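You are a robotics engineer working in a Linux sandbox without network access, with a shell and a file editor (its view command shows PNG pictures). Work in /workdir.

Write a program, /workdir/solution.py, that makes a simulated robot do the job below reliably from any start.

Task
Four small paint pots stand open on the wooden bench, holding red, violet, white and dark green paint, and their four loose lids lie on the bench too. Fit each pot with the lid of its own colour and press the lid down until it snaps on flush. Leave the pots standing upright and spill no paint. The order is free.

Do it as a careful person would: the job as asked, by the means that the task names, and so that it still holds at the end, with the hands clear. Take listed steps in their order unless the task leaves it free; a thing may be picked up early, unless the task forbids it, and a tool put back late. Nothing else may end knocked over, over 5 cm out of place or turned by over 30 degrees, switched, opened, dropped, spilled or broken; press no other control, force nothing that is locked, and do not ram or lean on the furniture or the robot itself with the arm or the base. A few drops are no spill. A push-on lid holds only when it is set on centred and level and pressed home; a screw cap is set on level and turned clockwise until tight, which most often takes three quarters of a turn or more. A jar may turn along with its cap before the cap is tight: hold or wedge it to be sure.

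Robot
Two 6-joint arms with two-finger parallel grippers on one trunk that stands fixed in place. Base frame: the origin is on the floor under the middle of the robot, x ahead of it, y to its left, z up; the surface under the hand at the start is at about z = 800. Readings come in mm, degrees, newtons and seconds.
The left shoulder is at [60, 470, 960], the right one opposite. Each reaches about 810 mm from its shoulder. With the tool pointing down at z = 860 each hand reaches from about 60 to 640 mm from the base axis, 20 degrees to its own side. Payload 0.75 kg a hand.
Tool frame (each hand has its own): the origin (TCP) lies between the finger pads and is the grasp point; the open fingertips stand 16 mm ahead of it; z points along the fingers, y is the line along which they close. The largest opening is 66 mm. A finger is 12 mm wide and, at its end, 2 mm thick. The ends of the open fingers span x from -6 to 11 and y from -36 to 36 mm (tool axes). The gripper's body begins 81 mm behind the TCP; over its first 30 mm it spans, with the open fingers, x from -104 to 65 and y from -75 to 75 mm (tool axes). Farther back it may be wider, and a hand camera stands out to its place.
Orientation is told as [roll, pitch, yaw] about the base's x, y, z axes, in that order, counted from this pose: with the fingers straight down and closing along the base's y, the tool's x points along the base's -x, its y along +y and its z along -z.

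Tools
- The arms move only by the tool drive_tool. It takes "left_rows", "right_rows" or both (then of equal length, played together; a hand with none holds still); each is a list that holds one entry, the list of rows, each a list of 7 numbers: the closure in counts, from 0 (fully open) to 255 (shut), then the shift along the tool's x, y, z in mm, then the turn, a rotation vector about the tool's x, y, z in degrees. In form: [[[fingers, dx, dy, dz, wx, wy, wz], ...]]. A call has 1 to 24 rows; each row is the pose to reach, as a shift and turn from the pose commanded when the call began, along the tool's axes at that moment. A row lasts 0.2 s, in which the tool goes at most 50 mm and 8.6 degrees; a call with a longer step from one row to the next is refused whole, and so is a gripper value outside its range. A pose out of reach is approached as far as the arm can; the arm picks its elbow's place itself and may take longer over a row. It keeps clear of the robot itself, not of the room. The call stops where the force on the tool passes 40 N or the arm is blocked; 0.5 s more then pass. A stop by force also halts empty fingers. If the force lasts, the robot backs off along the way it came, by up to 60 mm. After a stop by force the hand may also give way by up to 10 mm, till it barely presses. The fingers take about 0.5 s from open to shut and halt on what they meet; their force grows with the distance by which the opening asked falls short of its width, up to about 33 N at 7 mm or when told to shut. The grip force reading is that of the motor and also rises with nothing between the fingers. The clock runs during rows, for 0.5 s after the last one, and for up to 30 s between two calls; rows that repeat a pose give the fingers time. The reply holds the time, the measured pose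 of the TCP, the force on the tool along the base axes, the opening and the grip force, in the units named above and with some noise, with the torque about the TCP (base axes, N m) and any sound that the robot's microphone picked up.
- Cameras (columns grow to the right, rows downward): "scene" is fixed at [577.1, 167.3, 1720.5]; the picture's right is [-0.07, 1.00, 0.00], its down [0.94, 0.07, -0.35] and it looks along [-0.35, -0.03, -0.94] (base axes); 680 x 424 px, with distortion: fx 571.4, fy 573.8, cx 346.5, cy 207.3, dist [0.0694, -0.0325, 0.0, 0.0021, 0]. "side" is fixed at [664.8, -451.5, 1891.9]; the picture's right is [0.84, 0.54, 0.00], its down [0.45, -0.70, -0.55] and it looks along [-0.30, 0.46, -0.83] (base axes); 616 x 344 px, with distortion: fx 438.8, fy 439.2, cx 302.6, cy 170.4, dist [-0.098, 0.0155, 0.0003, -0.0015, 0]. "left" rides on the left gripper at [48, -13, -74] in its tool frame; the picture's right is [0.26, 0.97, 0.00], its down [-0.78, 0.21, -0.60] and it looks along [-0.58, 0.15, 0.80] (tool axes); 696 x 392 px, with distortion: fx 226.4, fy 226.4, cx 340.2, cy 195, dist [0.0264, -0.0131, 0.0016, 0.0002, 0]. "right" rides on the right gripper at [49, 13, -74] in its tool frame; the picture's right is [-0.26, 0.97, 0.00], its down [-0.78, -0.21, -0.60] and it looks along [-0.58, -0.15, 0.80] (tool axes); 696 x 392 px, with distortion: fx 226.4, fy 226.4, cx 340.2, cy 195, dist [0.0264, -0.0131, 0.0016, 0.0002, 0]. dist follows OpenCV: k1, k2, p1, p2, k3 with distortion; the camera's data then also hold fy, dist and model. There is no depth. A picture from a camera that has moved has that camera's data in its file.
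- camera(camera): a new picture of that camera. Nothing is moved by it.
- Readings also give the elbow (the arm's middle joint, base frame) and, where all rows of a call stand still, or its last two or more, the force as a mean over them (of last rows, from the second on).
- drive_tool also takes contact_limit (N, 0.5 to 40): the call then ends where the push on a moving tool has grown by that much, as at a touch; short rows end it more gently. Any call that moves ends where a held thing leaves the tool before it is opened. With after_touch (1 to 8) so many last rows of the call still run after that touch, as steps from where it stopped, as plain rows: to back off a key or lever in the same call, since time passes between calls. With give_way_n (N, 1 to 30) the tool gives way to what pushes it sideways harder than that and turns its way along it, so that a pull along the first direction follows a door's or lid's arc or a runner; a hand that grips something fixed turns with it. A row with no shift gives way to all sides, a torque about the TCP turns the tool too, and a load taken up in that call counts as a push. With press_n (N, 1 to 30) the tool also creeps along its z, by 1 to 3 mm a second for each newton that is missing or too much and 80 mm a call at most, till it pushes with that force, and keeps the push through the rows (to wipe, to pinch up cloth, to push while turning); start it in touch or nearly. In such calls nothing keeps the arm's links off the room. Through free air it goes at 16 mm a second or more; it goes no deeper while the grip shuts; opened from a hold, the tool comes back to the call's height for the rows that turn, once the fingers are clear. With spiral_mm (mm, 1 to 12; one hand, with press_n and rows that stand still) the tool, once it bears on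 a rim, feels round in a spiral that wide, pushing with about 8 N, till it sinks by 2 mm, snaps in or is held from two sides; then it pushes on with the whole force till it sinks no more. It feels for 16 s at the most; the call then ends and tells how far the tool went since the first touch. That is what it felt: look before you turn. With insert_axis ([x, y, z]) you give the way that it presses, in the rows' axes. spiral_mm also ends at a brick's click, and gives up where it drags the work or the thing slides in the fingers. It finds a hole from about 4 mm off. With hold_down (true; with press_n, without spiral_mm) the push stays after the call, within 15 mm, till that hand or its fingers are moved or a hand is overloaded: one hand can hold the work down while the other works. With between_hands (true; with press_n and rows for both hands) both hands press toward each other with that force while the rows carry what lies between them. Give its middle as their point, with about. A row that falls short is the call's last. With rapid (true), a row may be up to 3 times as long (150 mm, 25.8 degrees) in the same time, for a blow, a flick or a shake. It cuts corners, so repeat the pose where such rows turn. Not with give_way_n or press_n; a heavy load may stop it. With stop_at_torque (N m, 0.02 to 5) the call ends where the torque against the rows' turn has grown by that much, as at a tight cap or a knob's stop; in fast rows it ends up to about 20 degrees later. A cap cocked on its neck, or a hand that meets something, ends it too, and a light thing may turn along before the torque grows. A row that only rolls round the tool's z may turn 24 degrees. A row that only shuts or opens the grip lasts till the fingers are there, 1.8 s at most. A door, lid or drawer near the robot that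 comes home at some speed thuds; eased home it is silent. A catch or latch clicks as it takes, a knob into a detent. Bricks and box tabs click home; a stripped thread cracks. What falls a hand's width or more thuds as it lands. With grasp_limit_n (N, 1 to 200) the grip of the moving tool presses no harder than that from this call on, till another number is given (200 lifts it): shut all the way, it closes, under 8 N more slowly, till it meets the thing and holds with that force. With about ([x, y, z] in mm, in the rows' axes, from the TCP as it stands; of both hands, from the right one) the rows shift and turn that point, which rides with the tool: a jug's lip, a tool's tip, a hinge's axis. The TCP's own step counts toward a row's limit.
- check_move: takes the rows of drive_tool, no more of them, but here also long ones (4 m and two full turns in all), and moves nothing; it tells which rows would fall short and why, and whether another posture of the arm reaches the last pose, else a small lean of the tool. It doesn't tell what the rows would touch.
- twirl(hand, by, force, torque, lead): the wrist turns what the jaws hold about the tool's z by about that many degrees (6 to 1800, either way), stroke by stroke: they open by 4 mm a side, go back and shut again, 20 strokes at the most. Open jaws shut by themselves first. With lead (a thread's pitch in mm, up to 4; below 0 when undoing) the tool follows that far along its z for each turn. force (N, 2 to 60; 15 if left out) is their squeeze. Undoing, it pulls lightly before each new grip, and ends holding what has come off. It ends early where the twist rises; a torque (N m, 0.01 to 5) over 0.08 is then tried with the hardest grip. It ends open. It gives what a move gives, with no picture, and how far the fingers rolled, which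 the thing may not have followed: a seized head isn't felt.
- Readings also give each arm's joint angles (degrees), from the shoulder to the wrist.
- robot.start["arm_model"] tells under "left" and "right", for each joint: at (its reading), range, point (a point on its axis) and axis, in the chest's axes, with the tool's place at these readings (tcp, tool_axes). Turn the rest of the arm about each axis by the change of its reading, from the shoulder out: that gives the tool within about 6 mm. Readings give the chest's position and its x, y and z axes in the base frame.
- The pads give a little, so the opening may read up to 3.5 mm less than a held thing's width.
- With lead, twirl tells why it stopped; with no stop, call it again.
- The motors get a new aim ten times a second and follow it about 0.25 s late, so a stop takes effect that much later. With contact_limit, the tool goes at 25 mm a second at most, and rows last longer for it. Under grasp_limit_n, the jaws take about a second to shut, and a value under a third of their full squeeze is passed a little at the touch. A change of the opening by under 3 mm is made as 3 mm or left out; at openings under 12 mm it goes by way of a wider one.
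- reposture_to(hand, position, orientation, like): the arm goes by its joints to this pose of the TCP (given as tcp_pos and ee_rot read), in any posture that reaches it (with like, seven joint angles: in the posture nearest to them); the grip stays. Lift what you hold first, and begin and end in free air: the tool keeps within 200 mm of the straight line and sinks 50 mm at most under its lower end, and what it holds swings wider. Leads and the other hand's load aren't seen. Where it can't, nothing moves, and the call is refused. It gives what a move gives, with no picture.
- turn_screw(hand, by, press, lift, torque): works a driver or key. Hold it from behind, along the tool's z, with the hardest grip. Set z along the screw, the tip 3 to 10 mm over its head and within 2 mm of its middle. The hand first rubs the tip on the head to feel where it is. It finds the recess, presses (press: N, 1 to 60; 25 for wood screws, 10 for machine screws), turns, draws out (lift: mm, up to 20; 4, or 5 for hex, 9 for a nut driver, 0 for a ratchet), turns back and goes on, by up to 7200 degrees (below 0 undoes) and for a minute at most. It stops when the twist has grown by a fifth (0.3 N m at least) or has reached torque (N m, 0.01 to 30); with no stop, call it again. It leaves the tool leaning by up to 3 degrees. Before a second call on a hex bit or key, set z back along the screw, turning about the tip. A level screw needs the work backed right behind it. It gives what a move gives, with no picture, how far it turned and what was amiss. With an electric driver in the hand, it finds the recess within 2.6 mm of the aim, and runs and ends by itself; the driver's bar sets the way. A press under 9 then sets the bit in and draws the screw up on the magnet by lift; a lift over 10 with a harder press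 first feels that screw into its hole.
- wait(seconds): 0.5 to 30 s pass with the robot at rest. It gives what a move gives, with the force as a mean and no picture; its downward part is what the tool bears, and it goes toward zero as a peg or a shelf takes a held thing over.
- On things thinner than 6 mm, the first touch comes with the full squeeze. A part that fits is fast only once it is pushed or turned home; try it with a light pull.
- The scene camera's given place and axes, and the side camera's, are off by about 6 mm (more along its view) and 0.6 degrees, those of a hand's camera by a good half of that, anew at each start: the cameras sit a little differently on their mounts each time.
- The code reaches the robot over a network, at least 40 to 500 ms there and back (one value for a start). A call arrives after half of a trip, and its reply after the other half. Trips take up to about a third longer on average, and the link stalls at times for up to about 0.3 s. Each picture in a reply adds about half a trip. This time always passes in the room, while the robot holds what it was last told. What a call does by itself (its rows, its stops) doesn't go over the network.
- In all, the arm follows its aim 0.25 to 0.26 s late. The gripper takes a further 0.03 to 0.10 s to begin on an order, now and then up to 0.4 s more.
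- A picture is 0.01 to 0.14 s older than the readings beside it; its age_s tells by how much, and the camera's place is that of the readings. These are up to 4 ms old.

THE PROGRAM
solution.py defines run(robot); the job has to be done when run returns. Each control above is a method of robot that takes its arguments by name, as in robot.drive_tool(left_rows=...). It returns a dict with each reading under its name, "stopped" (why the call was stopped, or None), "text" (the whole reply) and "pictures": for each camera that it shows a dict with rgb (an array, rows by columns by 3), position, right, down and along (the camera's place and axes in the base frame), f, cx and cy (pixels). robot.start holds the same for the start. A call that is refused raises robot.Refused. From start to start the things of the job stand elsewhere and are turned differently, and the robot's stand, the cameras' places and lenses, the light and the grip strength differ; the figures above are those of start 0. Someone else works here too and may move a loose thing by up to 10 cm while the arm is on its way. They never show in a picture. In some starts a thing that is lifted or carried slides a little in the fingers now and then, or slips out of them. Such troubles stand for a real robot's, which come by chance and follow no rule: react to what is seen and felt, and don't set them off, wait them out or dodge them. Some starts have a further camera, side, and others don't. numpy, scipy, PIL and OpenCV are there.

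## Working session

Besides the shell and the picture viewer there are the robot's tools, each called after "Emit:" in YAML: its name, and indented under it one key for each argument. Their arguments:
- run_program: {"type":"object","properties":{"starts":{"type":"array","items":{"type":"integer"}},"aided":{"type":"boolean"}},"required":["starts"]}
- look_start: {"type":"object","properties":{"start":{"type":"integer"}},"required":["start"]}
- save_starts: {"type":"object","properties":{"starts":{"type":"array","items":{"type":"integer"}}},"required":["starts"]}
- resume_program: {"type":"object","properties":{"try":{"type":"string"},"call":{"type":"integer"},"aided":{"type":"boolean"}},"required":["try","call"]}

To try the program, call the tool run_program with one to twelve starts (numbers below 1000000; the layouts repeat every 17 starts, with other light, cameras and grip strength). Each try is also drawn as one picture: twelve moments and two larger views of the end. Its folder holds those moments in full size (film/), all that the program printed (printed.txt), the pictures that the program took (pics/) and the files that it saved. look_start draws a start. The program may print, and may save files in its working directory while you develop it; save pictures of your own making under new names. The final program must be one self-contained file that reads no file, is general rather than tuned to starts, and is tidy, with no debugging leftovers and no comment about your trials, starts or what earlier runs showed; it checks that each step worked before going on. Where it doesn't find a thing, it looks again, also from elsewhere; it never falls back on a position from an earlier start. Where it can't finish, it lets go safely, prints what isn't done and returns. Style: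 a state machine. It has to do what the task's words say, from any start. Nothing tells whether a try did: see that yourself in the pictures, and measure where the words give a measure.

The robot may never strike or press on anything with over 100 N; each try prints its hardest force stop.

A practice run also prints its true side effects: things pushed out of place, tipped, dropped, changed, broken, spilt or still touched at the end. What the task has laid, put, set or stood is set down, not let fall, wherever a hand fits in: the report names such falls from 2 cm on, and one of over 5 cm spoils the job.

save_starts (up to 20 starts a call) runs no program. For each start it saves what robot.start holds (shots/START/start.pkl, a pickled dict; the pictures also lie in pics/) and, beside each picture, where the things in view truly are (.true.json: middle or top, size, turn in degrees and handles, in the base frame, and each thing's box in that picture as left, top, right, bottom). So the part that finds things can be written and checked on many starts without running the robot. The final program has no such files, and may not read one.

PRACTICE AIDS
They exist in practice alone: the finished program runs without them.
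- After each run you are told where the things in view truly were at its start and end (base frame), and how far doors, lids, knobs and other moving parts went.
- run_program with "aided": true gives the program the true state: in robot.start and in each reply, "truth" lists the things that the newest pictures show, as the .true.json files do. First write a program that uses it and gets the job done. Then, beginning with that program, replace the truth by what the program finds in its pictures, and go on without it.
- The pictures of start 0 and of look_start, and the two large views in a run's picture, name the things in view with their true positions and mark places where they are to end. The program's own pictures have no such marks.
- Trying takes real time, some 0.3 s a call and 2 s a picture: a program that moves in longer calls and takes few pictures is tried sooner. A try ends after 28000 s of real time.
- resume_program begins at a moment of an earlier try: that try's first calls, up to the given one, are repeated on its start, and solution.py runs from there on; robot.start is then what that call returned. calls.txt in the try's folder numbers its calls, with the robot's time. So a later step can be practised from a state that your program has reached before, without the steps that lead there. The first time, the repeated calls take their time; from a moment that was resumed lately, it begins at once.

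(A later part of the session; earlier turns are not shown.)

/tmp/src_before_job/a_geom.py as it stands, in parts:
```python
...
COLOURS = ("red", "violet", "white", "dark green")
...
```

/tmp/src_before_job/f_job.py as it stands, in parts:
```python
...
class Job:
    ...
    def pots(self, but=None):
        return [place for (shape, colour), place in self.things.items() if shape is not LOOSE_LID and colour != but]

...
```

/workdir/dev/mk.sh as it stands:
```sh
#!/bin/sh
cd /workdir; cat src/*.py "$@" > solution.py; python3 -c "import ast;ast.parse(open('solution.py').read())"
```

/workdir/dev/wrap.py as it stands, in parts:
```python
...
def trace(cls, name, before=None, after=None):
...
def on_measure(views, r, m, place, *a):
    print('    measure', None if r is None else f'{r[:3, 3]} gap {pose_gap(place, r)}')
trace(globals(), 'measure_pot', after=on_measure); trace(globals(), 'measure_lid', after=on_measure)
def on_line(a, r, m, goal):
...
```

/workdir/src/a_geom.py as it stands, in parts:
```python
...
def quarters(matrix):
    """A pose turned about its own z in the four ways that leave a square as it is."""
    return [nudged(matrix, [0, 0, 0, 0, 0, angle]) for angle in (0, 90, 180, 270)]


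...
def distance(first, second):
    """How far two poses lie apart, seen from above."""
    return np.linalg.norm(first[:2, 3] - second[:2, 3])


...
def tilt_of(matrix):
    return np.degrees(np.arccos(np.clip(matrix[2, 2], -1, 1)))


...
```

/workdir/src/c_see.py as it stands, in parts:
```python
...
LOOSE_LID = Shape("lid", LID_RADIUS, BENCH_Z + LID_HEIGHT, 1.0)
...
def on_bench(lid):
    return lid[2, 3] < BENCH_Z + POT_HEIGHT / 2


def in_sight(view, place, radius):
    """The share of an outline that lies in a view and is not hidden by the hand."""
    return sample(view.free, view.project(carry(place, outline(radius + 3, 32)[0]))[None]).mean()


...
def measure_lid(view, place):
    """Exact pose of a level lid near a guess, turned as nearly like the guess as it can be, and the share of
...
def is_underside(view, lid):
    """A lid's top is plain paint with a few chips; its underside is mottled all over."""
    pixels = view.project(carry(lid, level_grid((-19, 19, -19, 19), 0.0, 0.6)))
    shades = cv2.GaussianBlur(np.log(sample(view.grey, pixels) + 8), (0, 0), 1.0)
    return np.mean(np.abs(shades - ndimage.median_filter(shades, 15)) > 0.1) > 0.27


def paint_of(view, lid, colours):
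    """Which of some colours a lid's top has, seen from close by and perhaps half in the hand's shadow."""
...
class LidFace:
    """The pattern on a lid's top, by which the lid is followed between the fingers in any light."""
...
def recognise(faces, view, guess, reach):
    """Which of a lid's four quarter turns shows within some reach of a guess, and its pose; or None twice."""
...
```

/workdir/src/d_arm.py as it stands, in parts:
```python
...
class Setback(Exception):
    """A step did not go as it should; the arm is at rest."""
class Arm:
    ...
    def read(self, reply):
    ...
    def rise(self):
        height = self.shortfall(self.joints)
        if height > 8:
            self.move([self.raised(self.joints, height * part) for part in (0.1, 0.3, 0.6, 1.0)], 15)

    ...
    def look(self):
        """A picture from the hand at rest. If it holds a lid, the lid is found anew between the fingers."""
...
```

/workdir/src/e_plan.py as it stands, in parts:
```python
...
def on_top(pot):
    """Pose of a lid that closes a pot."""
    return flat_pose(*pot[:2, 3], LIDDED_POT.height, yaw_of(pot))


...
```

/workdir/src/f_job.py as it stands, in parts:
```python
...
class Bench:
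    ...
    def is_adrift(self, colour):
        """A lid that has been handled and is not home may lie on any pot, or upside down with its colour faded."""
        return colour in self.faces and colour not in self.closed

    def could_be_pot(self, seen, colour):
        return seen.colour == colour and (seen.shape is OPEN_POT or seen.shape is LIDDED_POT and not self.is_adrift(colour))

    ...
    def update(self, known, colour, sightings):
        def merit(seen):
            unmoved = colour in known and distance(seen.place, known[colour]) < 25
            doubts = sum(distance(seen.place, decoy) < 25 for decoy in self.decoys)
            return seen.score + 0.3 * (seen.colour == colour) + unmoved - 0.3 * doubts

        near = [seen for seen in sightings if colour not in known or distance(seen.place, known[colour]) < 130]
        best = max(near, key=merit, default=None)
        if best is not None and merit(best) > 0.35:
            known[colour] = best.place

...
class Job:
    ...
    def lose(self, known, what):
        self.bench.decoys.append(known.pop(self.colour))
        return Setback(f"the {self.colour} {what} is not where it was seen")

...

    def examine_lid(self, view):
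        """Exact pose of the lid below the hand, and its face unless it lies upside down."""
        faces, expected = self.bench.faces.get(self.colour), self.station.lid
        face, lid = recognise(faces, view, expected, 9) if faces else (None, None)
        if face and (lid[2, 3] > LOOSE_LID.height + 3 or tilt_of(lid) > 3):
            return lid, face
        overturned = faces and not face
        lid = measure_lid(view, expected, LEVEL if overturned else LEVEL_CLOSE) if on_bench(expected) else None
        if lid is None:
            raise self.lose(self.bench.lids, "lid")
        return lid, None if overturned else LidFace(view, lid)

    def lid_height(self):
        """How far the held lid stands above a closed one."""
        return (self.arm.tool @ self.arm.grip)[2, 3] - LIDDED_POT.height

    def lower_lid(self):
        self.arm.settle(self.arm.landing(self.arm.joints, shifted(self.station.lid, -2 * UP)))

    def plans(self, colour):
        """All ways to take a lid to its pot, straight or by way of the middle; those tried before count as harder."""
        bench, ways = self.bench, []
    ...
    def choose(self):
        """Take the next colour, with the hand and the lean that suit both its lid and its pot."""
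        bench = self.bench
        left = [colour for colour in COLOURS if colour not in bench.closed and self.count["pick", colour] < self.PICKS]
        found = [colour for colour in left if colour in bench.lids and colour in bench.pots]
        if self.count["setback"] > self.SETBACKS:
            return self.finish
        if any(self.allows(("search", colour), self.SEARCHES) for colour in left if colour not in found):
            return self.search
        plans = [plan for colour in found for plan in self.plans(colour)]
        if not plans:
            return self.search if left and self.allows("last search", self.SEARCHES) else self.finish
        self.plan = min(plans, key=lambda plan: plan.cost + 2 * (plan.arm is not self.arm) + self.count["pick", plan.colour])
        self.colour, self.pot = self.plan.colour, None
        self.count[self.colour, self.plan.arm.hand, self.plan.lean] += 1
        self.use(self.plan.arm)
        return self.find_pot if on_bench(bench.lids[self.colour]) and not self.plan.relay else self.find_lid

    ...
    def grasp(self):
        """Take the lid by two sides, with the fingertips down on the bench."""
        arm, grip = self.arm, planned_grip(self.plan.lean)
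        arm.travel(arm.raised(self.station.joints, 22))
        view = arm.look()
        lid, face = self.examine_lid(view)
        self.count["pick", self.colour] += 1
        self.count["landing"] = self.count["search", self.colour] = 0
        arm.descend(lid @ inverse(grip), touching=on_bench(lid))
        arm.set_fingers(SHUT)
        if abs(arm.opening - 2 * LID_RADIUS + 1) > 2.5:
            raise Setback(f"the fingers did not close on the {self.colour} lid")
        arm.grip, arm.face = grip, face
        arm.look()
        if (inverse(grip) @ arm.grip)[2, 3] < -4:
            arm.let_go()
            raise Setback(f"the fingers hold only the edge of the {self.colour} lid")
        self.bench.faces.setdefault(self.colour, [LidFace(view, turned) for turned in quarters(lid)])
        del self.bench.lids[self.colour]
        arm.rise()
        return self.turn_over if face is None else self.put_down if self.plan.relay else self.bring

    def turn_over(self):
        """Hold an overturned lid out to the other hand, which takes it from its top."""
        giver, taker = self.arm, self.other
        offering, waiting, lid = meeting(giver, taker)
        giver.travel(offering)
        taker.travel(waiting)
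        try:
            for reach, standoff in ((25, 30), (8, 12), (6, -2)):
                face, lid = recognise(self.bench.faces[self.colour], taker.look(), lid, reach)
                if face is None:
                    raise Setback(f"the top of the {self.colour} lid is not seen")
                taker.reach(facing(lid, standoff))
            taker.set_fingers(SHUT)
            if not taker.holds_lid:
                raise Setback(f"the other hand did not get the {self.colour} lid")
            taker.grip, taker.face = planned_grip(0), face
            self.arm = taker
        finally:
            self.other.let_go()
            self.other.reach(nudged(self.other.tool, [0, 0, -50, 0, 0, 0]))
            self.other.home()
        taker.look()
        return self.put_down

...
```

```bash
cd /workdir; python3 - <<'EOF'
p='/workdir/src/f_job.py'; s=open(p).read()
def rep(a,b):
    global s
    assert s.count(a)==1,(s.count(a),a); s=s.replace(a,b)
rep('''    def could_be_pot(self''','''    def stray(self, colour):
        """Whose lid it most likely is that lies upside down where the one of this colour was expected."""
        return min(filter(self.is_adrift, COLOURS), key=lambda other: (other != colour, other in self.lids), default=colour)

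    def correct(self, expected, colour, lid):
        """One lid has turned up in the place of another, which may still lie beneath it."""
        if self.is_adrift(expected) or not self.is_adrift(colour):
            del self.lids[expected]
        self.lids[colour] = lid

    def recognise_any(self, colour, view, guess, reach):
        """The top of a lid that is adrift, most likely the one of this colour."""
        for other in sorted(filter(self.is_adrift, COLOURS), key=lambda other: other != colour):
            face, lid = recognise(self.faces[other], view, guess, reach)
            if face:
                return face, lid
        raise Setback(f"the top of the {colour} lid is not seen")

    def could_be_pot(self''')
rep('''if best is not None and merit(best) > 0.35:''','''if best is not None and (merit(best) > 0.35 or best.colour == colour and best.score > 0.6):''')
old=s[s.index('    def examine_lid'):s.index('    def lid_height')]
new='''    def examine_lid(self, view):
        """Exact pose of the lid below the hand, its face unless it lies upside down, and whether all of it shows."""
        bench, expected = self.bench, self.station.lid
        face, lid = recognise(bench.faces[self.colour], view, expected, 9) if self.colour in bench.faces else (None, None)
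        askew = face and not lies_flat(lid)
        lid, share = (lid, 1.0) if askew else measure_lid(view, expected)
        if lid is None:
            raise self.lose(bench.lids, "lid")
        overturned = not face and is_underside(view, lid)
        colour = bench.stray(self.colour) if overturned else paint_of(view, lid, set(COLOURS) - bench.closed) or self.colour
        if colour != self.colour:
            bench.correct(self.colour, colour, lid)
            raise Setback(f"the {colour} lid lies where the {self.colour} one was expected")
        if overturned or askew:
            return lid, face, True
        whole = share > 0.7
        if whole or colour not in bench.faces:
            bench.faces[colour] = [LidFace(view, turned) for turned in quarters(lid)]
        return lid, LidFace(view, lid), whole

'''
s=s.replace(old,new)
rep('''        self.plan = min(plans, key=lambda plan: plan.cost + 2 * (plan.arm is not self.arm) + self.count["pick", plan.colour])
''','''        # A lid that has fallen goes first, as it may lie on another lid or on a pot.
        order = {colour: self.count["pick", colour] - 8 * bench.is_adrift(colour) for colour in found}
        self.plan = min(plans, key=lambda plan: plan.cost + 2 * (plan.arm is not self.arm) + order[plan.colour])
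''')
rep('''        view = arm.look()
        lid, face = self.examine_lid(view)
''','''        lid, face, whole = self.examine_lid(arm.look())
''')
rep('touching=on_bench(lid))','touching=lies_flat(lid))')
rep('''        self.bench.faces.setdefault(self.colour, [LidFace(view, turned) for turned in quarters(lid)])
        del self.bench.lids[self.colour]
        arm.rise()
        return self.turn_over if face is None else self.put_down if self.plan.relay else self.bring
''','''        del self.bench.lids[self.colour]
        if face and not on_bench(lid) and distance(lid, self.bench.pots[self.colour]) < 20 and self.is_seated():
            self.station.lid = on_top(lid)
            return self.press
        arm.rise()
        return self.turn_over if face is None else self.bring if whole and not self.plan.relay else self.put_down
''')
rep('''    def lower_lid(self):''','''    def is_seated(self):
        return self.SUNK <= self.lid_height() <= self.SEATED and tilt_of(self.arm.tool @ self.arm.grip) < 4

    def lower_lid(self):''')
rep('''                face, lid = recognise(self.bench.faces[self.colour], taker.look(), lid, reach)
                if face is None:
                    raise Setback(f"the top of the {self.colour} lid is not seen")
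''','''                face, lid = self.bench.recognise_any(self.colour, taker.look(), lid, reach)
''')
open(p,'w').write(s)
p='/workdir/src/c_see.py'; s=open(p).read()
rep('''def in_sight(view''','''def lies_flat(lid):
    return lid[2, 3] < LOOSE_LID.height + 3 and tilt_of(lid) < 3


def in_sight(view''')
open(p,'w').write(s)
p='/workdir/dev/wrap.py'; s=open(p).read()
rep("""trace(globals(), 'measure_pot', after=on_measure); trace(globals(), 'measure_lid', after=on_measure)""",
"""trace(globals(), 'measure_pot', after=on_measure); trace(globals(), 'measure_lid', after=lambda v, r, m, place: (on_measure(v, r[0], m, place), print('      share', round(r[1], 2))))
trace(globals(), 'is_underside', after=lambda v, r, m, *a: r and print('      UNDERSIDE'))""")
open(p,'w').write(s)
EOF
sed -n '/def press/,/def regrip/p' src/f_job.py; dev/mk.sh dev/wrap.py
```

```text
    def press(self):
        """Press harder step by step until the lid snaps; not hard, though, on one that stays up on the rim."""
        arm, posture = self.arm, self.arm.joints
        rim_force = 20 if self.count["landing"] <= 2 else 26
        for force in self.PRESS_FORCES:
            if arm.snapped or not arm.bear(posture, force) or arm.snapped:
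                break
            arm.look()
            if self.lid_height() < self.SUNK or self.lid_height() > self.SEATED and force >= rim_force:
                break
        arm.relax()
        if arm.snapped:
            return self.release
        if not self.SUNK <= self.lid_height() <= self.SEATED:
            return self.bring
        # A seated lid is never lifted again: if it holds after all, the pot would come with it.
        return self.regrip if self.allows(("regrip", self.colour), 2) else self.release

    def regrip(self):
```

Emit:
run_program:
  starts: [8,12,14,16,21,24]
  aided: true

```text
start 8: the program ran to its end; ended at 549 s after 271 calls; force stops 0; side effects: none; picture: runs/024_start8/film.png
truly, at the start (base frame, mm): red paint pot middle [418.0, 313.0, 830.0], turned 10.0 degrees; violet paint pot middle [445.0, 109.0, 830.0], turned -170.0 degrees; white paint pot middle [445.0, -135.0, 830.0], turned 80.0 degrees; dark green paint pot middle [436.0, -213.0, 830.0], turned -117.0 degrees; white pot lid middle [370.0, -140.0, 804.0], turned -90.0 degrees; dark green pot lid middle [370.0, -20.0, 804.0], turned -90.0 degrees; violet pot lid middle [370.0, 220.0, 804.0], turned -90.0 degrees; red pot lid middle [370.0, 100.0, 804.0], turned -90.0 degrees; fine brush middle [410.0, 61.0, 803.0], turned 4.0 degrees; agate burnisher middle [518.0, -260.0, 806.0], turned 90.0 degrees; varnish brush middle [547.0, -273.0, 806.0], turned 90.0 degrees; finished olive panel middle [615.0, -65.0, 809.0], turned -92.0 degrees; gessoed panel middle [615.0, 215.0, 809.0], turned -91.0 degrees; bole brush middle [575.0, -270.0, 805.0], turned 90.0 degrees; gilded panel middle [615.0, 75.0, 809.0], turned -89.0 degrees
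truly, at the end (base frame, mm): red paint pot middle [416.0, 313.0, 830.0], turned 10.0 degrees; violet paint pot middle [444.0, 110.0, 830.0], turned -170.0 degrees; white paint pot middle [443.0, -137.0, 830.0], turned 82.0 degrees; dark green paint pot middle [435.0, -213.0, 830.0], turned -117.0 degrees; red pot lid middle [416.0, 313.0, 860.0], turned -170.0 degrees; dark green pot lid middle [435.0, -213.0, 860.0], turned -117.0 degrees; white pot lid middle [443.0, -137.0, 860.0], turned -9.0 degrees; agate burnisher middle [518.0, -260.0, 806.0], turned 90.0 degrees; sanding block middle [570.0, -440.0, 815.0], turned 0.0 degrees; water mister trigger middle [575.0, -654.0, 980.0], turned to -0.0 degrees (shut 0.0, open 20.0); violet pot lid middle [444.0, 110.0, 860.0], turned -170.0 degrees; sponge middle [570.0, -520.0, 816.0]; varnish brush middle [547.0, -273.0, 806.0], turned 90.0 degrees; bole brush middle [575.0, -270.0, 805.0], turned 90.0 degrees; bare lime panel middle [615.0, 355.0, 809.0], turned -88.0 degrees; drying rack middle [630.0, 570.0, 850.0], turned -90.0 degrees
truly, parts that move: gilding drawer slides from 0 (shut) to 340 (open) mm: 0 at the start, 0 to 0 on the way, 0 at the end; light box power button slides from 0 (shut) to 2 (open) mm: -0 at the start, -0 to -0 on the way, -0 at the end; water mister trigger turns from 0 (shut) to 20 (open) degrees: -0 at the start, -0 to -0 on the way, -0 at the end; card drawer slides from 0 (shut) to 340 (open) mm: 0 at the start, 0 to 0 on the way, 0 at the end
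4, '') 
    measure [426.18 320.41 860.01] gap [ 0.18 -0.59  0.41 -0.   -0.   -4.19]
[230] find_lid red left (0, 1.4, '') 
[236] grasp red left (0, 1.4, '') c1.5 q[48. 36. 83.  3. 62. 49.]
    look 240  w65.9 [] 
    measure [381.35 106.65 806.91] gap [ 0.35  0.65 -0.09 -0.02  0.02  0.65]
      share 0.94
    bear 0 F[-2.3  4.4  3.8] moved [-0.11 -0.24  4.93] dq [-0.02 -0.71  0.24  0.14  0.07 -0.27]
    look 245 lid-goal [ 0.48 -0.85 -0.32 -0.02 -0.72  0.47] grip [ 0.2 -0.4 -0.5  0.  -0.8 -0.1] w52.9 [0.82, 0.82] 
[246] bring red left (0, 1.4, '') 
    look 249 lid-goal [  1.83 -24.31  26.22   0.66   0.19   0.29] grip [ 0.1 -0.4 -0.5 -0.1 -0.1 -0. ] w52.9 [0.7, 0.7] 
    measure [426.29 320.23 859.97] gap [ 0.11 -0.18 -0.04  0.    0.   -0.37]
[249] set_on red left (0, 1.4, '') c0.0 q[ 23.  17. 105.   2.  61. -55.]
    look 255 lid-goal [ 1.48 -1.24 11.77 -0.35 -1.05  0.13] grip [ 0.2 -0.3 -0.6 -0.4 -0.2  0. ] w52.9 [0.65, 0.65] T [ 1. -1.] z 872.0 tilt 1 dyaw 0.0 pot [418.0, 313.0, 830.0] 0
    line_up 3 calls [-0.24 -0.53  0.    0.11  0.04  0.13] gap 8.2
    bear 0 F[-7.   2.6  0.6] moved [ 1.03 -1.08  5.12] dq [ 0.01 -0.71 -0.05  0.18  0.01  0.  ]
    look 258 lid-goal [-0.24 -1.14  3.45  0.02 -0.14  0.13] grip [ 0.2 -0.3 -0.5 -0.1 -0.3 -0. ] w52.9 [0.69, 0.69] T [-1. -1.] z 863.0 tilt 1 dyaw 0.0 pot [418.0, 313.0, 830.0] 0
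[258] press red left (0, 1.4, '') 
    bear 8 F[-7.6  2.8  6.1] moved [ 0.4   0.21 -0.1 ] dq [-0.05  0.06 -0.07 -0.    0.01 -0.05]
    look 261 lid-goal [ 0.03 -1.18  3.38  0.06 -0.15  0.13] grip [ 0.2 -0.3 -0.6 -0.1 -0.1 -0.1] w52.9 [0.7, 0.7] T [ 0. -1.] z 863.0 tilt 1 dyaw 0.0 pot [418.0, 313.0, 830.0] 0
    bear 14 F[-1.3  0.1  9.9] moved [ 0.51  0.28 -0.18] dq [ 0.    0.06 -0.06 -0.16 -0.03 -0.01]
    look 264 lid-goal [ 0.17 -0.99  3.38  0.36 -0.13  0.05] grip [ 0.2 -0.4 -0.4 -0.1  0.1 -0.1] w52.9 [0.69, 0.69] T [ 0. -1.] z 863.0 tilt 1 dyaw 0.0 pot [418.0, 313.0, 830.0] 0
       heard: snap
    bear 20 F[4.  0.6 7.7] moved [-1.83  1.05 -4.2 ] dq [ 0.    0.19  0.65 -0.1  -0.65  0.13]
[266] release red left (0, 1.4, '') 
[268] check red left (0, 1.4, '') 
    look 270  w65.9 [] T [0. 0.] z 860.0 tilt 0 dyaw 0.0 pot [416.0, 313.0, 830.0] 0
    recognise [0.75, 0.28, 0.34, 0.27] [-2.42 -0.24 -0.23 -0.09  0.23  0.12]
The red lid sits flush on its pot.
[270] choose red left (0, 1.4, '') 
[270] finish red left (0, 1.4, '') 
calls 271 real 736 {('pick', 'dark green'): 1, ('pick', 'white'): 1, ('pick', 'violet'): 1, ('pick', 'red'): 1}

start 12: the program ran to its end; ended at 694 s after 315 calls; force stops 0; side effects: none; picture: runs/024_start12/film.png
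truly, at the start (base frame, mm): red paint pot middle [466.0, 175.0, 830.0], turned -156.0 degrees; violet paint pot middle [471.0, 70.0, 830.0], turned -69.0 degrees; white paint pot middle [460.0, -10.0, 830.0], turned 19.0 degrees; dark green paint pot middle [396.0, -256.0, 830.0], turned -98.0 degrees; red pot lid middle [370.0, 100.0, 804.0], turned -90.0 degrees; violet pot lid middle [370.0, 220.0, 804.0], turned -90.0 degrees; white pot lid middle [370.0, -140.0, 804.0], turned -90.0 degrees; dark green pot lid middle [370.0, -20.0, 804.0], turned -90.0 degrees; fine brush middle [514.0, 39.0, 803.0], turned 99.0 degrees; agate burnisher middle [518.0, -260.0, 806.0], turned 90.0 degrees; varnish brush middle [547.0, -273.0, 806.0], turned 90.0 degrees; bole brush middle [575.0, -270.0, 805.0], turned 90.0 degrees; gilded panel middle [615.0, 75.0, 809.0], turned -89.0 degrees; gessoed panel middle [615.0, 215.0, 809.0], turned -91.0 degrees; finished olive panel middle [615.0, -65.0, 809.0], turned -92.0 degrees; flat gesso brush middle [625.0, -270.0, 808.0], turned 90.0 degrees
truly, at the end (base frame, mm): red paint pot middle [467.0, 175.0, 830.0], turned -156.0 degrees; violet paint pot middle [469.0, 73.0, 830.0], turned -70.0 degrees; white paint pot middle [461.0, -9.0, 830.0], turned 19.0 degrees; dark green paint pot middle [395.0, -258.0, 830.0], turned -98.0 degrees; dark green pot lid middle [395.0, -258.0, 860.0], turned -7.0 degrees; red pot lid middle [467.0, 175.0, 860.0], turned -66.0 degrees; sanding block middle [570.0, -440.0, 815.0], turned 0.0 degrees; agate burnisher middle [518.0, -260.0, 806.0], turned 90.0 degrees; water mister trigger middle [575.0, -654.0, 980.0], turned to -0.0 degrees (shut 0.0, open 20.0); sponge middle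 [570.0, -520.0, 816.0]; varnish brush middle [547.0, -273.0, 806.0], turned 90.0 degrees; bole brush middle [575.0, -270.0, 805.0], turned 90.0 degrees; teaspoon middle [565.0, -585.0, 807.0], turned 0.0 degrees; bare lime panel middle [615.0, 355.0, 809.0], turned -88.0 degrees
truly, parts that move: water mister trigger turns from 0 (shut) to 20 (open) degrees: -0 at the start, -0 to -0 on the way, -0 at the end; light box power button slides from 0 (shut) to 2 (open) mm: -0 at the start, -0 to -0 on the way, -0 at the end
s flush on its pot.
[257] choose violet left (8, 1.0, '') 
[258] find_pot dark green right (0, 2.1, '') 
    measure [ 391.07 -264.22  859.62] gap [ 0.07  0.78  0.02 -0.   -0.   -1.65]
[267] find_lid dark green right (0, 2.1, '') 
[273] grasp dark green right (0, 2.1, '') c2.2 q[55. 47. 63.  4. 67. 54.]
    look 277  w65.7 [] 
    measure [369.66 -27.   807.42] gap [-0.34  0.    0.42  0.04 -0.07 -1.16]
      share 0.94
    bear 0 F[0.4 1.  1. ] moved [ 0.67 -0.33  3.91] dq [-0.16 -0.65  0.45  0.25 -0.25 -0.48]
    look 282 lid-goal [ 0.18  0.68  0.08  0.02 -1.3  -1.03] grip [-0.4  0.8  0.1 -0.1 -1.4 -0.1] w52.7 [0.7, 0.71] 
[283] bring dark green right (0, 2.1, '') 
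    look 286 lid-goal [ 3.17 22.5  27.86 -1.2  -0.18 -0.15] grip [-0.5  0.8  0.2 -0.2 -0.5 -0.2] w52.7 [0.72, 0.72] 
    measure [ 390.8  -263.97  859.69] gap [-0.28  0.25  0.07 -0.   -0.   -0.21]
[286] set_on dark green right (0, 2.1, '') c0.0 q[ 32.  16. 106.   2.  56. -49.]
    line_up 10 calls [ 0.86 -0.08  0.    0.43 -0.02  0.03] gap 9.9
    bear 0 F[-5.8 -3.5  0.2] moved [1.29 0.39 5.45] dq [-0.05 -0.85  0.07  0.   -0.14 -0.24]
    look 302 lid-goal [ 1.48 -0.51  3.12  0.64 -0.13  0.22] grip [-0.5  0.8  0.1 -0.2 -0.7 -0.2] w52.7 [0.72, 0.72] T [ 2. -1.] z 864.0 tilt 0 dyaw 0.0 pot [396.0, -256.0, 830.0] 0
[302] press dark green right (0, 2.1, '') 
    bear 8 F[-7.3 -4.4  5.9] moved [ 0.08 -0.   -0.2 ] dq [-0.04  0.07 -0.07  0.07  0.07  0.02]
    look 305 lid-goal [ 1.63 -0.47  3.05  0.52 -0.14  0.18] grip [-0.5  0.8  0.2 -0.3 -0.6 -0.2] w52.7 [0.71, 0.71] T [ 2. -1.] z 864.0 tilt 0 dyaw 0.0 pot [396.0, -256.0, 830.0] 0
    bear 14 F[-8.1 -6.4  8.9] moved [ 0.21 -0.02 -0.38] dq [-0.01  0.14 -0.13 -0.02  0.12  0.1 ]
    look 308 lid-goal [ 1.69 -0.45  2.94  0.55 -0.07  0.13] grip [-0.5  0.8  0.3 -0.2 -0.7 -0.2] w52.7 [0.72, 0.72] T [ 2. -1.] z 863.0 tilt 0 dyaw 0.0 pot [396.0, -256.0, 830.0] 0
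       heard: snap
    bear 20 F[-9.3 -3.9  2.8] moved [-1.6  -1.73 -4.46] dq [-0.03  0.52  0.2  -0.13  0.06 -0.29]
[310] release dark green right (0, 2.1, '') 
[312] check dark green right (0, 2.1, '') 
    look 314  w65.7 [] T [0. 0.] z 860.0 tilt 0 dyaw 1.0 pot [395.0, -258.0, 830.0] 0
    recognise [0.8, 0.35, 0.35, 0.29] [-0.61 -1.84  0.08  0.6  -0.53  0.98]
The dark green lid sits flush on its pot.
[314] choose dark green right (0, 2.1, '') 
[314] finish dark green right (0, 2.1, '') 
calls 315 real 957 {('pick', 'white'): 1, ('pick', 'red'): 1, ('pick', 'violet'): 1, ('pick', 'dark green'): 1}

start 14: the program ran to its end; ended at 523 s after 272 calls; force stops 0; side effects: none; picture: runs/024_start14/film.png
truly, at the start (base frame, mm): red paint pot middle [464.0, 234.0, 830.0], turned 130.0 degrees; violet paint pot middle [470.0, 83.0, 830.0], turned 88.0 degrees; white paint pot middle [451.0, -40.0, 830.0], turned 66.0 degrees; dark green paint pot middle [457.0, -271.0, 830.0], turned -70.0 degrees; white pot lid middle [370.0, -140.0, 804.0], turned -90.0 degrees; dark green pot lid middle [370.0, -20.0, 804.0], turned -90.0 degrees; agate burnisher middle [518.0, -260.0, 806.0], turned 90.0 degrees; red pot lid middle [370.0, 100.0, 804.0], turned -90.0 degrees; violet pot lid middle [370.0, 220.0, 804.0], turned -90.0 degrees; varnish brush middle [547.0, -273.0, 806.0], turned 90.0 degrees; fine brush middle [431.0, 126.0, 803.0], turned -89.0 degrees; bole brush middle [575.0, -270.0, 805.0], turned 90.0 degrees; finished olive panel middle [615.0, -65.0, 809.0], turned -92.0 degrees; flat gesso brush middle [625.0, -270.0, 808.0], turned 90.0 degrees; card drawer middle [469.0, -248.0, 670.0], slid to 0.0 (shut 0.0, open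 340.0); gilded panel middle [615.0, 75.0, 809.0], turned -89.0 degrees
truly, at the end (base frame, mm): red paint pot middle [464.0, 234.0, 830.0], turned 130.0 degrees; violet paint pot middle [470.0, 83.0, 830.0], turned 88.0 degrees; white paint pot middle [449.0, -41.0, 830.0], turned 67.0 degrees; dark green paint pot middle [456.0, -271.0, 830.0], turned -70.0 degrees; dark green pot lid middle [456.0, -271.0, 860.0], turned -69.0 degrees; red pot lid middle [464.0, 234.0, 860.0], turned -140.0 degrees; agate burnisher middle [518.0, -260.0, 806.0], turned 90.0 degrees; sanding block middle [570.0, -440.0, 815.0], turned 0.0 degrees; water mister trigger middle [575.0, -654.0, 980.0], turned to -0.0 degrees (shut 0.0, open 20.0); varnish brush middle [547.0, -273.0, 806.0], turned 90.0 degrees; sponge middle [570.0, -520.0, 816.0]; fine brush middle [431.0, 126.0, 803.0], turned -89.0 degrees; bole brush middle [575.0, -270.0, 805.0], turned 90.0 degrees; bare lime panel middle [615.0, 355.0, 809.0], turned -88.0 degrees; violet pot lid middle [470.0, 83.0, 860.0], turned 178.0 degrees; drying rack middle [630.0, 570.0, 850.0], turned -90.0 degrees
truly, parts that move: card drawer slides from 0 (shut) to 340 (open) mm: 0 at the start, 0 to 0 on the way, 0 at the end; water mister trigger turns from 0 (shut) to 20 (open) degrees: -0 at the start, -0 to -0 on the way, -0 at the end; brush drawer slides from 0 (shut) to 340 (open) mm: 0 at the start, 0 to 0 on the way, 0 at the end; gilding drawer slides from 0 (shut) to 340 (open) mm: 0 at the start, 0 to 0 on the way, 0 at the end; light box power button slides from 0 (shut) to 2 (open) mm: -0 at the start, -0 to -0 on the way, -0 at the end
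 (0, 0.5, '') 
    look 223  w65.6 [] T [0. 0.] z 860.0 tilt 0 dyaw 0.0 pot [470.0, 83.0, 830.0] 0
    recognise [0.5, 0.2, 0.32, 0.26] [-0.03  0.76 -0.15 -0.23  0.07  0.29]
The violet lid sits flush on its pot.
[223] choose violet left (0, 0.5, '') 
[223] find_pot red left (0, 0.6, '') 
    measure [465.44 238.47 859.75] gap [ 0.44  0.47  0.15  0.    0.   -4.77]
[232] find_lid red left (0, 0.6, '') 
[238] grasp red left (0, 0.6, '') c0.6 q[49. 36. 85.  2. 60. 49.]
    look 242  w65.6 [] 
    measure [372.74 103.61 806.26] gap [-0.26 -0.39 -0.74 -0.01  0.03  0.35]
      share 0.93
    bear 0 F[-3.3  4.6  2.2] moved [ 0.4  -0.4   3.68] dq [-0.   -0.4  -0.06 -0.01  0.24  0.08]
    look 247 lid-goal [ 0.42 -0.83 -0.99  0.11 -0.29  0.43] grip [-0.3  0.4  0.5  0.1 -0.4 -0. ] w52.7 [0.79, 0.79] 
[248] bring red left (0, 0.6, '') 
    look 251 lid-goal [ 13.18 -17.31  27.25  -0.58   0.08  -0.08] grip [-0.4  0.4  0.6 -0.5 -0.8 -0.2] w52.7 [0.65, 0.65] 
    measure [465.69 238.46 859.85] gap [ 0.25 -0.01  0.11  0.   -0.    0.08]
[251] set_on red left (0, 0.6, '') c0.0 q[ 30.  29.  86.   1.  66. -20.]
    look 259 lid-goal [ 1.21 -0.64 11.08 -0.62 -1.   -0.01] grip [-0.4  0.4  0.7 -0.6 -0.6 -0.2] w52.7 [0.66, 0.66] T [ 1. -1.] z 871.0 tilt 1 dyaw 0.0 pot [464.0, 234.0, 830.0] 0
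    line_up 5 calls [ 0.01  0.06  0.   -0.16 -0.2  -0.01] gap 7.5
    bear 0 F[-2.5  1.6 -1.1] moved [ 0.8  -0.77  2.6 ] dq [ 0.01 -0.35  0.04  0.06 -0.23  0.08]
    look 262 lid-goal [-0.16 -0.21  0.77 -0.32 -0.1   0.02] grip [-0.4  0.4  0.7 -0.6 -0.8 -0.2] w52.7 [0.65, 0.65] T [0. 0.] z 861.0 tilt 0 dyaw 0.0 pot [464.0, 234.0, 830.0] 0
[262] press red left (0, 0.6, '') 
    bear 8 F[-1.5  0.6  8.2] moved [ 0.1  0.2 -0.2] dq [-0.03  0.01  0.02 -0.   -0.03 -0.03]
    look 265 lid-goal [-0.06  0.05  0.69 -0.22 -0.02  0.02] grip [-0.4  0.4  0.8 -0.6 -0.6 -0.2] w52.7 [0.65, 0.65] T [0. 0.] z 861.0 tilt 0 dyaw 0.0 pot [464.0, 234.0, 830.0] 0
       heard: snap
    bear 14 F[11.7 -6.2 14.9] moved [ 0.3  0.4 -1.2] dq [-0.05  0.16 -0.03 -0.03 -0.04  0.07]
[267] release red left (0, 0.6, '') 
[269] check red left (0, 0.6, '') 
    look 271  w65.6 [] T [0. 0.] z 860.0 tilt 0 dyaw 0.0 pot [464.0, 234.0, 830.0] 0
    recognise [0.7, 0.31, 0.37, 0.24] [-0.05  0.04 -0.01 -0.57 -0.28  0.2 ]
The red lid sits flush on its pot.
[271] choose red left (0, 0.6, '') 
[271] finish red left (0, 0.6, '') 
calls 272 real 717 {('pick', 'white'): 1, ('pick', 'dark green'): 1, ('pick', 'violet'): 1, ('pick', 'red'): 1}

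start 16: the program ran to its end; ended at 554 s after 309 calls; force stops 0; side effects: none; picture: runs/024_start16/film.png
truly, at the start (base frame, mm): red paint pot middle [474.0, 305.0, 830.0], turned 164.0 degrees; violet paint pot middle [477.0, 167.0, 830.0], turned -82.0 degrees; white paint pot middle [440.0, 84.0, 830.0], turned -178.0 degrees; dark green paint pot middle [445.0, -122.0, 830.0], turned -65.0 degrees; white pot lid middle [370.0, -90.0, 804.0], turned -90.0 degrees; dark green pot lid middle [370.0, 30.0, 804.0], turned -90.0 degrees; violet pot lid middle [370.0, 270.0, 804.0], turned -90.0 degrees; red pot lid middle [370.0, 150.0, 804.0], turned -90.0 degrees; agate burnisher middle [518.0, -210.0, 806.0], turned 90.0 degrees; fine brush middle [520.0, 130.0, 803.0], turned 93.0 degrees; varnish brush middle [547.0, -223.0, 806.0], turned 90.0 degrees; bole brush middle [575.0, -220.0, 805.0], turned 90.0 degrees; gessoed panel middle [615.0, 265.0, 809.0], turned -91.0 degrees; finished olive panel middle [615.0, -15.0, 809.0], turned -92.0 degrees; gilded panel middle [615.0, 125.0, 809.0], turned -89.0 degrees; bare lime panel middle [615.0, 405.0, 809.0], turned -88.0 degrees
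truly, at the end (base frame, mm): red paint pot middle [475.0, 304.0, 830.0], turned 164.0 degrees; violet paint pot middle [477.0, 168.0, 830.0], turned -82.0 degrees; white paint pot middle [439.0, 84.0, 830.0], turned -178.0 degrees; dark green paint pot middle [444.0, -123.0, 830.0], turned -65.0 degrees; red pot lid middle [475.0, 304.0, 860.0], turned -17.0 degrees; water mister trigger middle [575.0, -604.0, 980.0], turned to -0.0 degrees (shut 0.0, open 20.0); violet pot lid middle [477.0, 168.0, 860.0], turned -82.0 degrees; sanding block middle [570.0, -390.0, 815.0], turned 0.0 degrees; sponge middle [570.0, -470.0, 816.0]; dark green pot lid middle [444.0, -123.0, 860.0], turned -155.0 degrees; agate burnisher middle [518.0, -210.0, 806.0], turned 90.0 degrees; white pot lid middle [439.0, 84.0, 860.0], turned -87.0 degrees; water mister middle [575.0, -635.0, 912.0], turned -90.0 degrees; teaspoon middle [565.0, -535.0, 807.0], turned 0.0 degrees; varnish brush middle [547.0, -223.0, 806.0], turned 90.0 degrees; stirring stick middle [515.0, -660.0, 802.0], turned -90.0 degrees
truly, parts that move: card drawer slides from 0 (shut) to 340 (open) mm: 0 at the start, 0 to 0 on the way, 0 at the end; water mister trigger turns from 0 (shut) to 20 (open) degrees: -0 at the start, -0 to -0 on the way, -0 at the end; gilding drawer slides from 0 (shut) to 340 (open) mm: 0 at the start, 0 to 0 on the way, 0 at the end; light box power button slides from 0 (shut) to 2 (open) mm: -0 at the start, -0 to -0 on the way, -0 at the end
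hare 0.97
    bear 0 F[-5.7 12.6 -1.3] moved [ 0.18 -0.21  5.61] dq [-0.05 -0.6   0.04  0.12  0.32 -0.15]
    bear 0 F[-10.1  19.9   0.5] moved [ 0.49 -2.2   9.46] dq [ 0.06 -0.94 -0.07 -0.02  0.18  0.09]
    look 276 lid-goal [-0.16 -2.39 -0.2   0.17  0.09 -0.58] grip [-0.5 -0.1 -1.9  0.1  0.1  0.2] w52.6 [0.67, 0.77] 
[277] bring white left (0, 0.1, '') 
    look 280 lid-goal [  2.11 -20.77  27.76  -0.15  -0.13  -0.11] grip [-0.5 -0.2 -1.8  0.4 -0.2  0.1] w52.6 [0.59, 0.59] 
    measure [425.65  75.02 860.18] gap [ 0.11  0.24  0.04  0.   -0.   -0.44]
[280] set_on white left (0, 0.1, '') c0.0 q[ 47.  43.  60.  -3.  75. -42.]
    look 290 lid-goal [-0.14 -1.    9.61 -0.97 -0.62  0.29] grip [-0.5 -0.2 -1.9 -0.  -0.1  0.2] w52.6 [0.45, 0.45] T [ 0. -1.] z 870.0 tilt 1 dyaw 1.0 pot [440.0, 84.0, 830.0] 0
    look 293 lid-goal [ 0.77 -0.69 10.64 -0.85 -1.02  0.16] grip [-0.5 -0.2 -1.8 -0.  -0.2  0.1] w52.6 [0.45, 0.45] T [ 1. -1.] z 871.0 tilt 1 dyaw 1.0 pot [440.0, 84.0, 830.0] 0
    line_up 10 calls [-0.06  0.2   0.   -0.3  -0.51  0.16] gap 7.0
    bear 0 F[ 1.1 -2.2  0.1] moved [ 0.51 -0.22  2.9 ] dq [-0.02 -0.28 -0.05 -0.03  0.04 -0.05]
    look 296 lid-goal [-0.38  0.53  0.86 -0.23 -0.18  0.14] grip [-0.6 -0.2 -1.8 -0.2 -0.   0.1] w52.6 [0.44, 0.44] T [0. 0.] z 861.0 tilt 0 dyaw 1.0 pot [440.0, 84.0, 830.0] 0
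[296] press white left (0, 0.1, '') 
    bear 8 F[-11.6  11.5   5. ] moved [-0.1   0.21 -0.3 ] dq [-0.01 -0.04  0.12 -0.   -0.09 -0.  ]
    look 299 lid-goal [-0.44  0.54  0.6  -0.4  -0.07  0.15] grip [-0.5 -0.2 -1.8 -0.3  0.   0.1] w52.6 [0.43, 0.43] T [0. 1.] z 861.0 tilt 0 dyaw 1.0 pot [440.0, 84.0, 830.0] 0
    bear 14 F[-11.2  13.1   6.2] moved [-0.3  -0.02 -0.35] dq [-0.03  0.08 -0.09  0.15  0.13 -0.07]
    look 302 lid-goal [-0.4   0.4   0.59 -0.37  0.1   0.14] grip [-0.6 -0.2 -1.8 -0.4  0.1  0.1] w52.6 [0.43, 0.43] T [0. 1.] z 861.0 tilt 0 dyaw 1.0 pot [440.0, 84.0, 830.0] 0
       heard: snap
    bear 20 F[-6.4  6.2  8.9] moved [-0.41 -0.08 -1.48] dq [ 0.04  0.15  0.01  0.   -0.02  0.04]
[304] release white left (0, 0.1, '') 
[306] check white left (0, 0.1, '') 
    look 308  w65.5 [] T [0. 0.] z 860.0 tilt 0 dyaw 1.0 pot [439.0, 84.0, 830.0] 0
    recognise [0.46, 0.2, 0.26, 0.16] [-1.18  0.48 -0.04 -0.02  0.28  0.09]
The white lid sits flush on its pot.
[308] choose white left (0, 0.1, '') 
[308] finish white left (0, 0.1, '') 
calls 309 real 1272 {('pick', 'violet'): 1, ('pick', 'red'): 1, ('pick', 'dark green'): 2, ('pick', 'white'): 2}

start 21: the program ran to its end; ended at 547 s after 291 calls; force stops 0; side effects: none; picture: runs/024_start21/film.png
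truly, at the start (base frame, mm): red paint pot middle [376.0, 308.0, 830.0], turned 64.0 degrees; violet paint pot middle [481.0, 185.0, 830.0], turned 45.0 degrees; white paint pot middle [443.0, 59.0, 830.0], turned 122.0 degrees; dark green paint pot middle [425.0, -259.0, 830.0], turned 4.0 degrees; dark green pot lid middle [370.0, -20.0, 804.0], turned -90.0 degrees; white pot lid middle [370.0, -140.0, 804.0], turned -90.0 degrees; red pot lid middle [370.0, 100.0, 804.0], turned -90.0 degrees; violet pot lid middle [370.0, 220.0, 804.0], turned -90.0 degrees; fine brush middle [470.0, 240.0, 803.0], turned -147.0 degrees; agate burnisher middle [518.0, -260.0, 806.0], turned 90.0 degrees; gessoed panel middle [615.0, 215.0, 809.0], turned -91.0 degrees; gilded panel middle [615.0, 75.0, 809.0], turned -89.0 degrees; varnish brush middle [547.0, -273.0, 806.0], turned 90.0 degrees; finished olive panel middle [615.0, -65.0, 809.0], turned -92.0 degrees; bole brush middle [575.0, -270.0, 805.0], turned 90.0 degrees; gilding drawer middle [469.0, 107.0, 670.0], slid to 0.0 (shut 0.0, open 340.0)
truly, at the end (base frame, mm): red paint pot middle [376.0, 308.0, 830.0], turned 64.0 degrees; violet paint pot middle [481.0, 185.0, 830.0], turned 44.0 degrees; white paint pot middle [443.0, 60.0, 830.0], turned 122.0 degrees; dark green paint pot middle [424.0, -259.0, 830.0], turned 4.0 degrees; red pot lid middle [376.0, 308.0, 860.0], turned -117.0 degrees; dark green pot lid middle [424.0, -259.0, 860.0], turned -176.0 degrees; fine brush middle [470.0, 240.0, 803.0], turned -147.0 degrees; violet pot lid middle [481.0, 185.0, 860.0], turned 134.0 degrees; agate burnisher middle [518.0, -260.0, 806.0], turned 90.0 degrees; sanding block middle [570.0, -440.0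, 815.0], turned 0.0 degrees; water mister trigger middle [575.0, -654.0, 980.0], turned to -0.0 degrees (shut 0.0, open 20.0); sponge middle [570.0, -520.0, 816.0]; varnish brush middle [547.0, -273.0, 806.0], turned 90.0 degrees; bole brush middle [575.0, -270.0, 805.0], turned 90.0 degrees; bare lime panel middle [615.0, 355.0, 809.0], turned -88.0 degrees
truly, parts that move: gilding drawer slides from 0 (shut) to 340 (open) mm: 0 at the start, 0 to 0 on the way, 0 at the end; water mister trigger turns from 0 (shut) to 20 (open) degrees: -0 at the start, -0 to -0 on the way, -0 at the end; light box power button slides from 0 (shut) to 2 (open) mm: -0 at the start, -0 to -0 on the way, -0 at the end; card drawer slides from 0 (shut) to 340 (open) mm: 0 at the start, 0 to 0 on the way, 0 at the end
07 -0.09  0.    0.01]
      share 0.96
    bear 0 F[4.8 4.2 3.3] moved [0.83 1.95 4.53] dq [ 0.07 -0.42 -0.27  0.05  0.24 -0.26]
    look 235 lid-goal [ 0.4   0.97  0.2   0.12  0.07 -0.21] grip [-1.1 -0.7  0.2  0.2  0.  -0.2] w52.7 [0.71, 0.71] 
[236] put_down white right (0, 3.6, 'RELAY') 
    bear 0 F[ 4.8 10.8  3.2] moved [0.8  1.76 3.44] dq [ 0.01 -0.17 -0.36  0.    0.1   0.18]
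[242] choose white right (0, 3.6, 'RELAY') 
[243] find_pot white left (8, 0.4, '') 
    measure [451.78  58.71 859.82] gap [-0.22 -0.29  0.22 -0.   -0.    2.62]
[253] find_lid white left (8, 0.4, '') 
[259] grasp white left (8, 0.4, '') c0.0 q[61. 37. 82. -3. 55. 19.]
    look 263  w65.7 [] 
    recognise [0.27, 0.17, 0.66, 0.27] [ 0.24  0.99 -2.05 -1.24 -0.29 -0.17]
    measure [321.25  24.8  805.88] gap [ 0.25  0.8  -1.12 -0.03 -0.04 -0.46]
      share 0.92
    bear 0 F[-1.6  1.4  4.8] moved [-0.39 -0.63  5.4 ] dq [ 0.02 -0.6  -0.03  0.19  0.39  0.22]
    look 268 lid-goal [ 1.   -1.45 -1.74 -0.84 -0.5  -0.98] grip [-0.4 -0.  -1.7 -0.  -0.7 -0.4] w52.7 [0.82, 0.82] 
[269] bring white left (8, 0.4, '') 
    look 272 lid-goal [  9.09 -14.55  29.44   0.56  -0.1    0.48] grip [-0.6 -0.2 -1.4  0.2 -0.1 -0.2] w52.7 [0.76, 0.76] 
    measure [451.74  58.63 859.81] gap [-0.04 -0.08 -0.01 -0.    0.    0.  ]
[272] set_on white left (8, 0.4, '') c0.0 q[46. 44. 59.  1. 73. -9.]
    look 281 lid-goal [ 0.75 -0.51 10.47 -0.51 -0.85 -0.15] grip [-0.6 -0.2 -1.3  0.1 -0.2 -0.2] w52.7 [0.82, 0.82] T [ 1. -1.] z 871.0 tilt 1 dyaw 1.0 pot [443.0, 59.0, 830.0] 0
    line_up 6 calls [ 0.02  0.25  0.   -0.02 -0.36 -0.15] gap 6.9
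    bear 0 F[-10.   10.7  -3.2] moved [ 0.16 -0.01  2.65] dq [ 0.01 -0.32  0.1  -0.07 -0.03  0.01]
    look 284 lid-goal [-0.36  0.87  1.08  0.37 -0.1  -0.21] grip [-0.6 -0.2 -1.3  0.1 -0.1 -0.2] w52.7 [0.8, 0.8] T [0. 0.] z 861.0 tilt 0 dyaw 1.0 pot [443.0, 60.0, 830.0] 0
[284] press white left (8, 0.4, '') 
       heard: snap
    bear 8 F[-9.3  8.7  4.5] moved [ 0.32 -0.2  -1.29] dq [-0.05  0.09  0.1   0.12 -0.27  0.01]
[286] release white left (8, 0.4, '') 
[288] check white left (8, 0.4, '') 
    look 290  w65.7 [] T [0. 0.] z 860.0 tilt 0 dyaw 1.0 pot [443.0, 60.0, 830.0] 0
    recognise [0.9, 0.19, 0.19, 0.21] [-0.15  0.75 -0.15 -0.23 -0.18 -0.26]
The white lid sits flush on its pot.
[290] choose white left (8, 0.4, '') 
[290] finish white left (8, 0.4, '') 
calls 291 real 740 {('pick', 'dark green'): 1, ('pick', 'red'): 1, ('pick', 'violet'): 1, ('pick', 'white'): 2}

start 24: the program ran to its end; ended at 590 s after 299 calls; force stops 0; side effects: none; picture: runs/024_start24/film.png
truly, at the start (base frame, mm): red paint pot middle [412.0, 343.0, 830.0], turned -63.0 degrees; violet paint pot middle [490.0, 149.0, 830.0], turned 89.0 degrees; white paint pot middle [518.0, 74.0, 830.0], turned 113.0 degrees; dark green paint pot middle [524.0, -12.0, 830.0], turned -141.0 degrees; white pot lid middle [420.0, -90.0, 804.0], turned -90.0 degrees; dark green pot lid middle [420.0, 30.0, 804.0], turned -90.0 degrees; red pot lid middle [419.0, 150.0, 804.0], turned -91.0 degrees; fine brush middle [454.0, 189.0, 803.0], turned -96.0 degrees; agate burnisher middle [568.0, -210.0, 806.0], turned 90.0 degrees; violet pot lid middle [420.0, 270.0, 804.0], turned -90.0 degrees; varnish brush middle [597.0, -223.0, 806.0], turned 90.0 degrees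; finished olive panel middle [665.0, -15.0, 809.0], turned -92.0 degrees; bole brush middle [625.0, -220.0, 805.0], turned 90.0 degrees; gilded panel middle [665.0, 125.0, 809.0], turned -89.0 degrees; card drawer middle [519.0, -198.0, 670.0], slid to 0.0 (shut 0.0, open 340.0); flat gesso brush middle [675.0, -220.0, 808.0], turned 90.0 degrees
truly, at the end (base frame, mm): red paint pot middle [412.0, 344.0, 830.0], turned -63.0 degrees; violet paint pot middle [488.0, 151.0, 830.0], turned 89.0 degrees; white paint pot middle [517.0, 75.0, 830.0], turned 114.0 degrees; dark green paint pot middle [522.0, -8.0, 830.0], turned -139.0 degrees; red pot lid middle [412.0, 344.0, 860.0], turned -63.0 degrees; fine brush middle [454.0, 189.0, 803.0], turned -96.0 degrees; violet pot lid middle [488.0, 151.0, 860.0], turned 89.0 degrees; water mister trigger middle [625.0, -604.0, 980.0], turned to -0.0 degrees (shut 0.0, open 20.0); sanding block middle [620.0, -390.0, 815.0], turned 0.0 degrees; sponge middle [620.0, -470.0, 816.0]
truly, parts that move: card drawer slides from 0 (shut) to 340 (open) mm: 0 at the start, 0 to 0 on the way, 0 at the end; water mister trigger turns from 0 (shut) to 20 (open) degrees: -0 at the start, -0 to -0 on the way, -0 at the end; gilding drawer slides from 0 (shut) to 340 (open) mm: 0 at the start, 0 to 0 on the way, 0 at the end; light box power button slides from 0 (shut) to 2 (open) mm: -0 at the start, -0 to -0 on the way, -0 at the end
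 measure [516.    71.78 859.97] gap [-0.   -0.22  0.37 -0.   -0.    0.37]
[253] find_lid white left (16, 1.2, '') 
[259] grasp white left (16, 1.2, '') c0.1 q[ 57.  37.  83.  11.  46. -43.]
    look 263  w65.9 [] 
    recognise [0.21, 0.14, 0.47, 0.22] [ 0.29 -0.1  -1.29 -0.83  0.77  0.52]
    measure [326.1    4.72 806.82] gap [ 0.1  -0.28 -0.18  0.02  0.08  0.82]
      share 0.96
    bear 0 F[-7.5 10.6 -1.8] moved [ 0.76 -0.05  5.27] dq [ 0.02 -0.68  0.17 -0.34  0.05  0.26]
    look 268 lid-goal [ 2.43 -0.38 -0.46 -0.1   0.35  1.08] grip [-1.6  1.3 -1.3 -0.4  0.1  0.3] w52.5 [0.43, 0.77] 
[269] bring white left (16, 1.2, '') 
    look 272 lid-goal [  6.78 -10.88  30.13  -0.07  -0.2   -0.2 ] grip [-1.6  1.3 -1.3 -0.4 -0.1 -0.1] w52.5 [0.43, 0.43] 
    measure [516.03  71.8  860.03] gap [ 0.04  0.02  0.06  0.    0.   -0.21]
[272] set_on white left (16, 1.2, '') c0.3 q[ 39.  47.  54.   7.  65. -33.]
    look 281 lid-goal [ 1.7  -0.79 11.16 -0.39 -0.87  0.23] grip [-1.7  1.3 -1.2 -0.3  0.1  0.1] w52.5 [0.44, 0.44] T [ 1. -1.] z 871.0 tilt 1 dyaw 0.0 pot [518.0, 74.0, 830.0] 0
    look 286 lid-goal [ 1.02 -0.5  10.37 -0.23 -0.94  0.37] grip [-1.8  1.2 -1.1 -0.1  0.1  0.2] w52.5 [0.45, 0.45] T [1. 0.] z 871.0 tilt 1 dyaw 0.0 pot [518.0, 74.0, 830.0] 0
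    line_up 11 calls [ 0.24  0.13  0.    0.17 -0.45  0.36] gap 6.8
    bear 0 F[-3.8  2.4 -1.3] moved [ 0.29 -0.84  2.46] dq [ 0.02 -0.28  0.13  0.1  -0.26  0.03]
    look 289 lid-goal [-0.39  0.22  1.06  0.08 -0.23  0.23] grip [-1.7  1.3 -1.2 -0.1  0.   0. ] w52.5 [0.45, 0.45] T [-1.  0.] z 861.0 tilt 0 dyaw 0.0 pot [518.0, 74.0, 830.0] 0
[289] press white left (16, 1.2, '') 
    bear 8 F[-0.1 -0.1  8.7] moved [ 0.   0.1 -0.3] dq [ 0.   -0.01  0.08 -0.02 -0.08  0.1 ]
    look 292 lid-goal [-0.4   0.3   0.79 -0.   -0.13  0.31] grip [-1.7  1.3 -1.2 -0.2 -0.   0.1] w52.5 [0.45, 0.45] T [-1.  0.] z 861.0 tilt 0 dyaw -1.0 pot [518.0, 74.0, 830.0] 0
       heard: snap
    bear 14 F[ 2.7 -2.2 10.4] moved [-0.2  0.6 -1.2] dq [-0.04  0.14 -0.07  0.03  0.19  0.12]
[294] release white left (16, 1.2, '') 
[296] check white left (16, 1.2, '') 
    look 298  w65.5 [] T [0. 0.] z 860.0 tilt 0 dyaw 0.0 pot [517.0, 75.0, 830.0] 0
    recognise [0.58, 0.15, 0.15, 0.19] [-1.07  0.81  0.18  0.34 -0.05  0.41]
The white lid sits flush on its pot.
[298] choose white left (16, 1.2, '') 
[298] finish white left (16, 1.2, '') 
calls 299 real 802 {('pick', 'red'): 1, ('pick', 'violet'): 1, ('pick', 'dark green'): 1, ('pick', 'white'): 2}
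```

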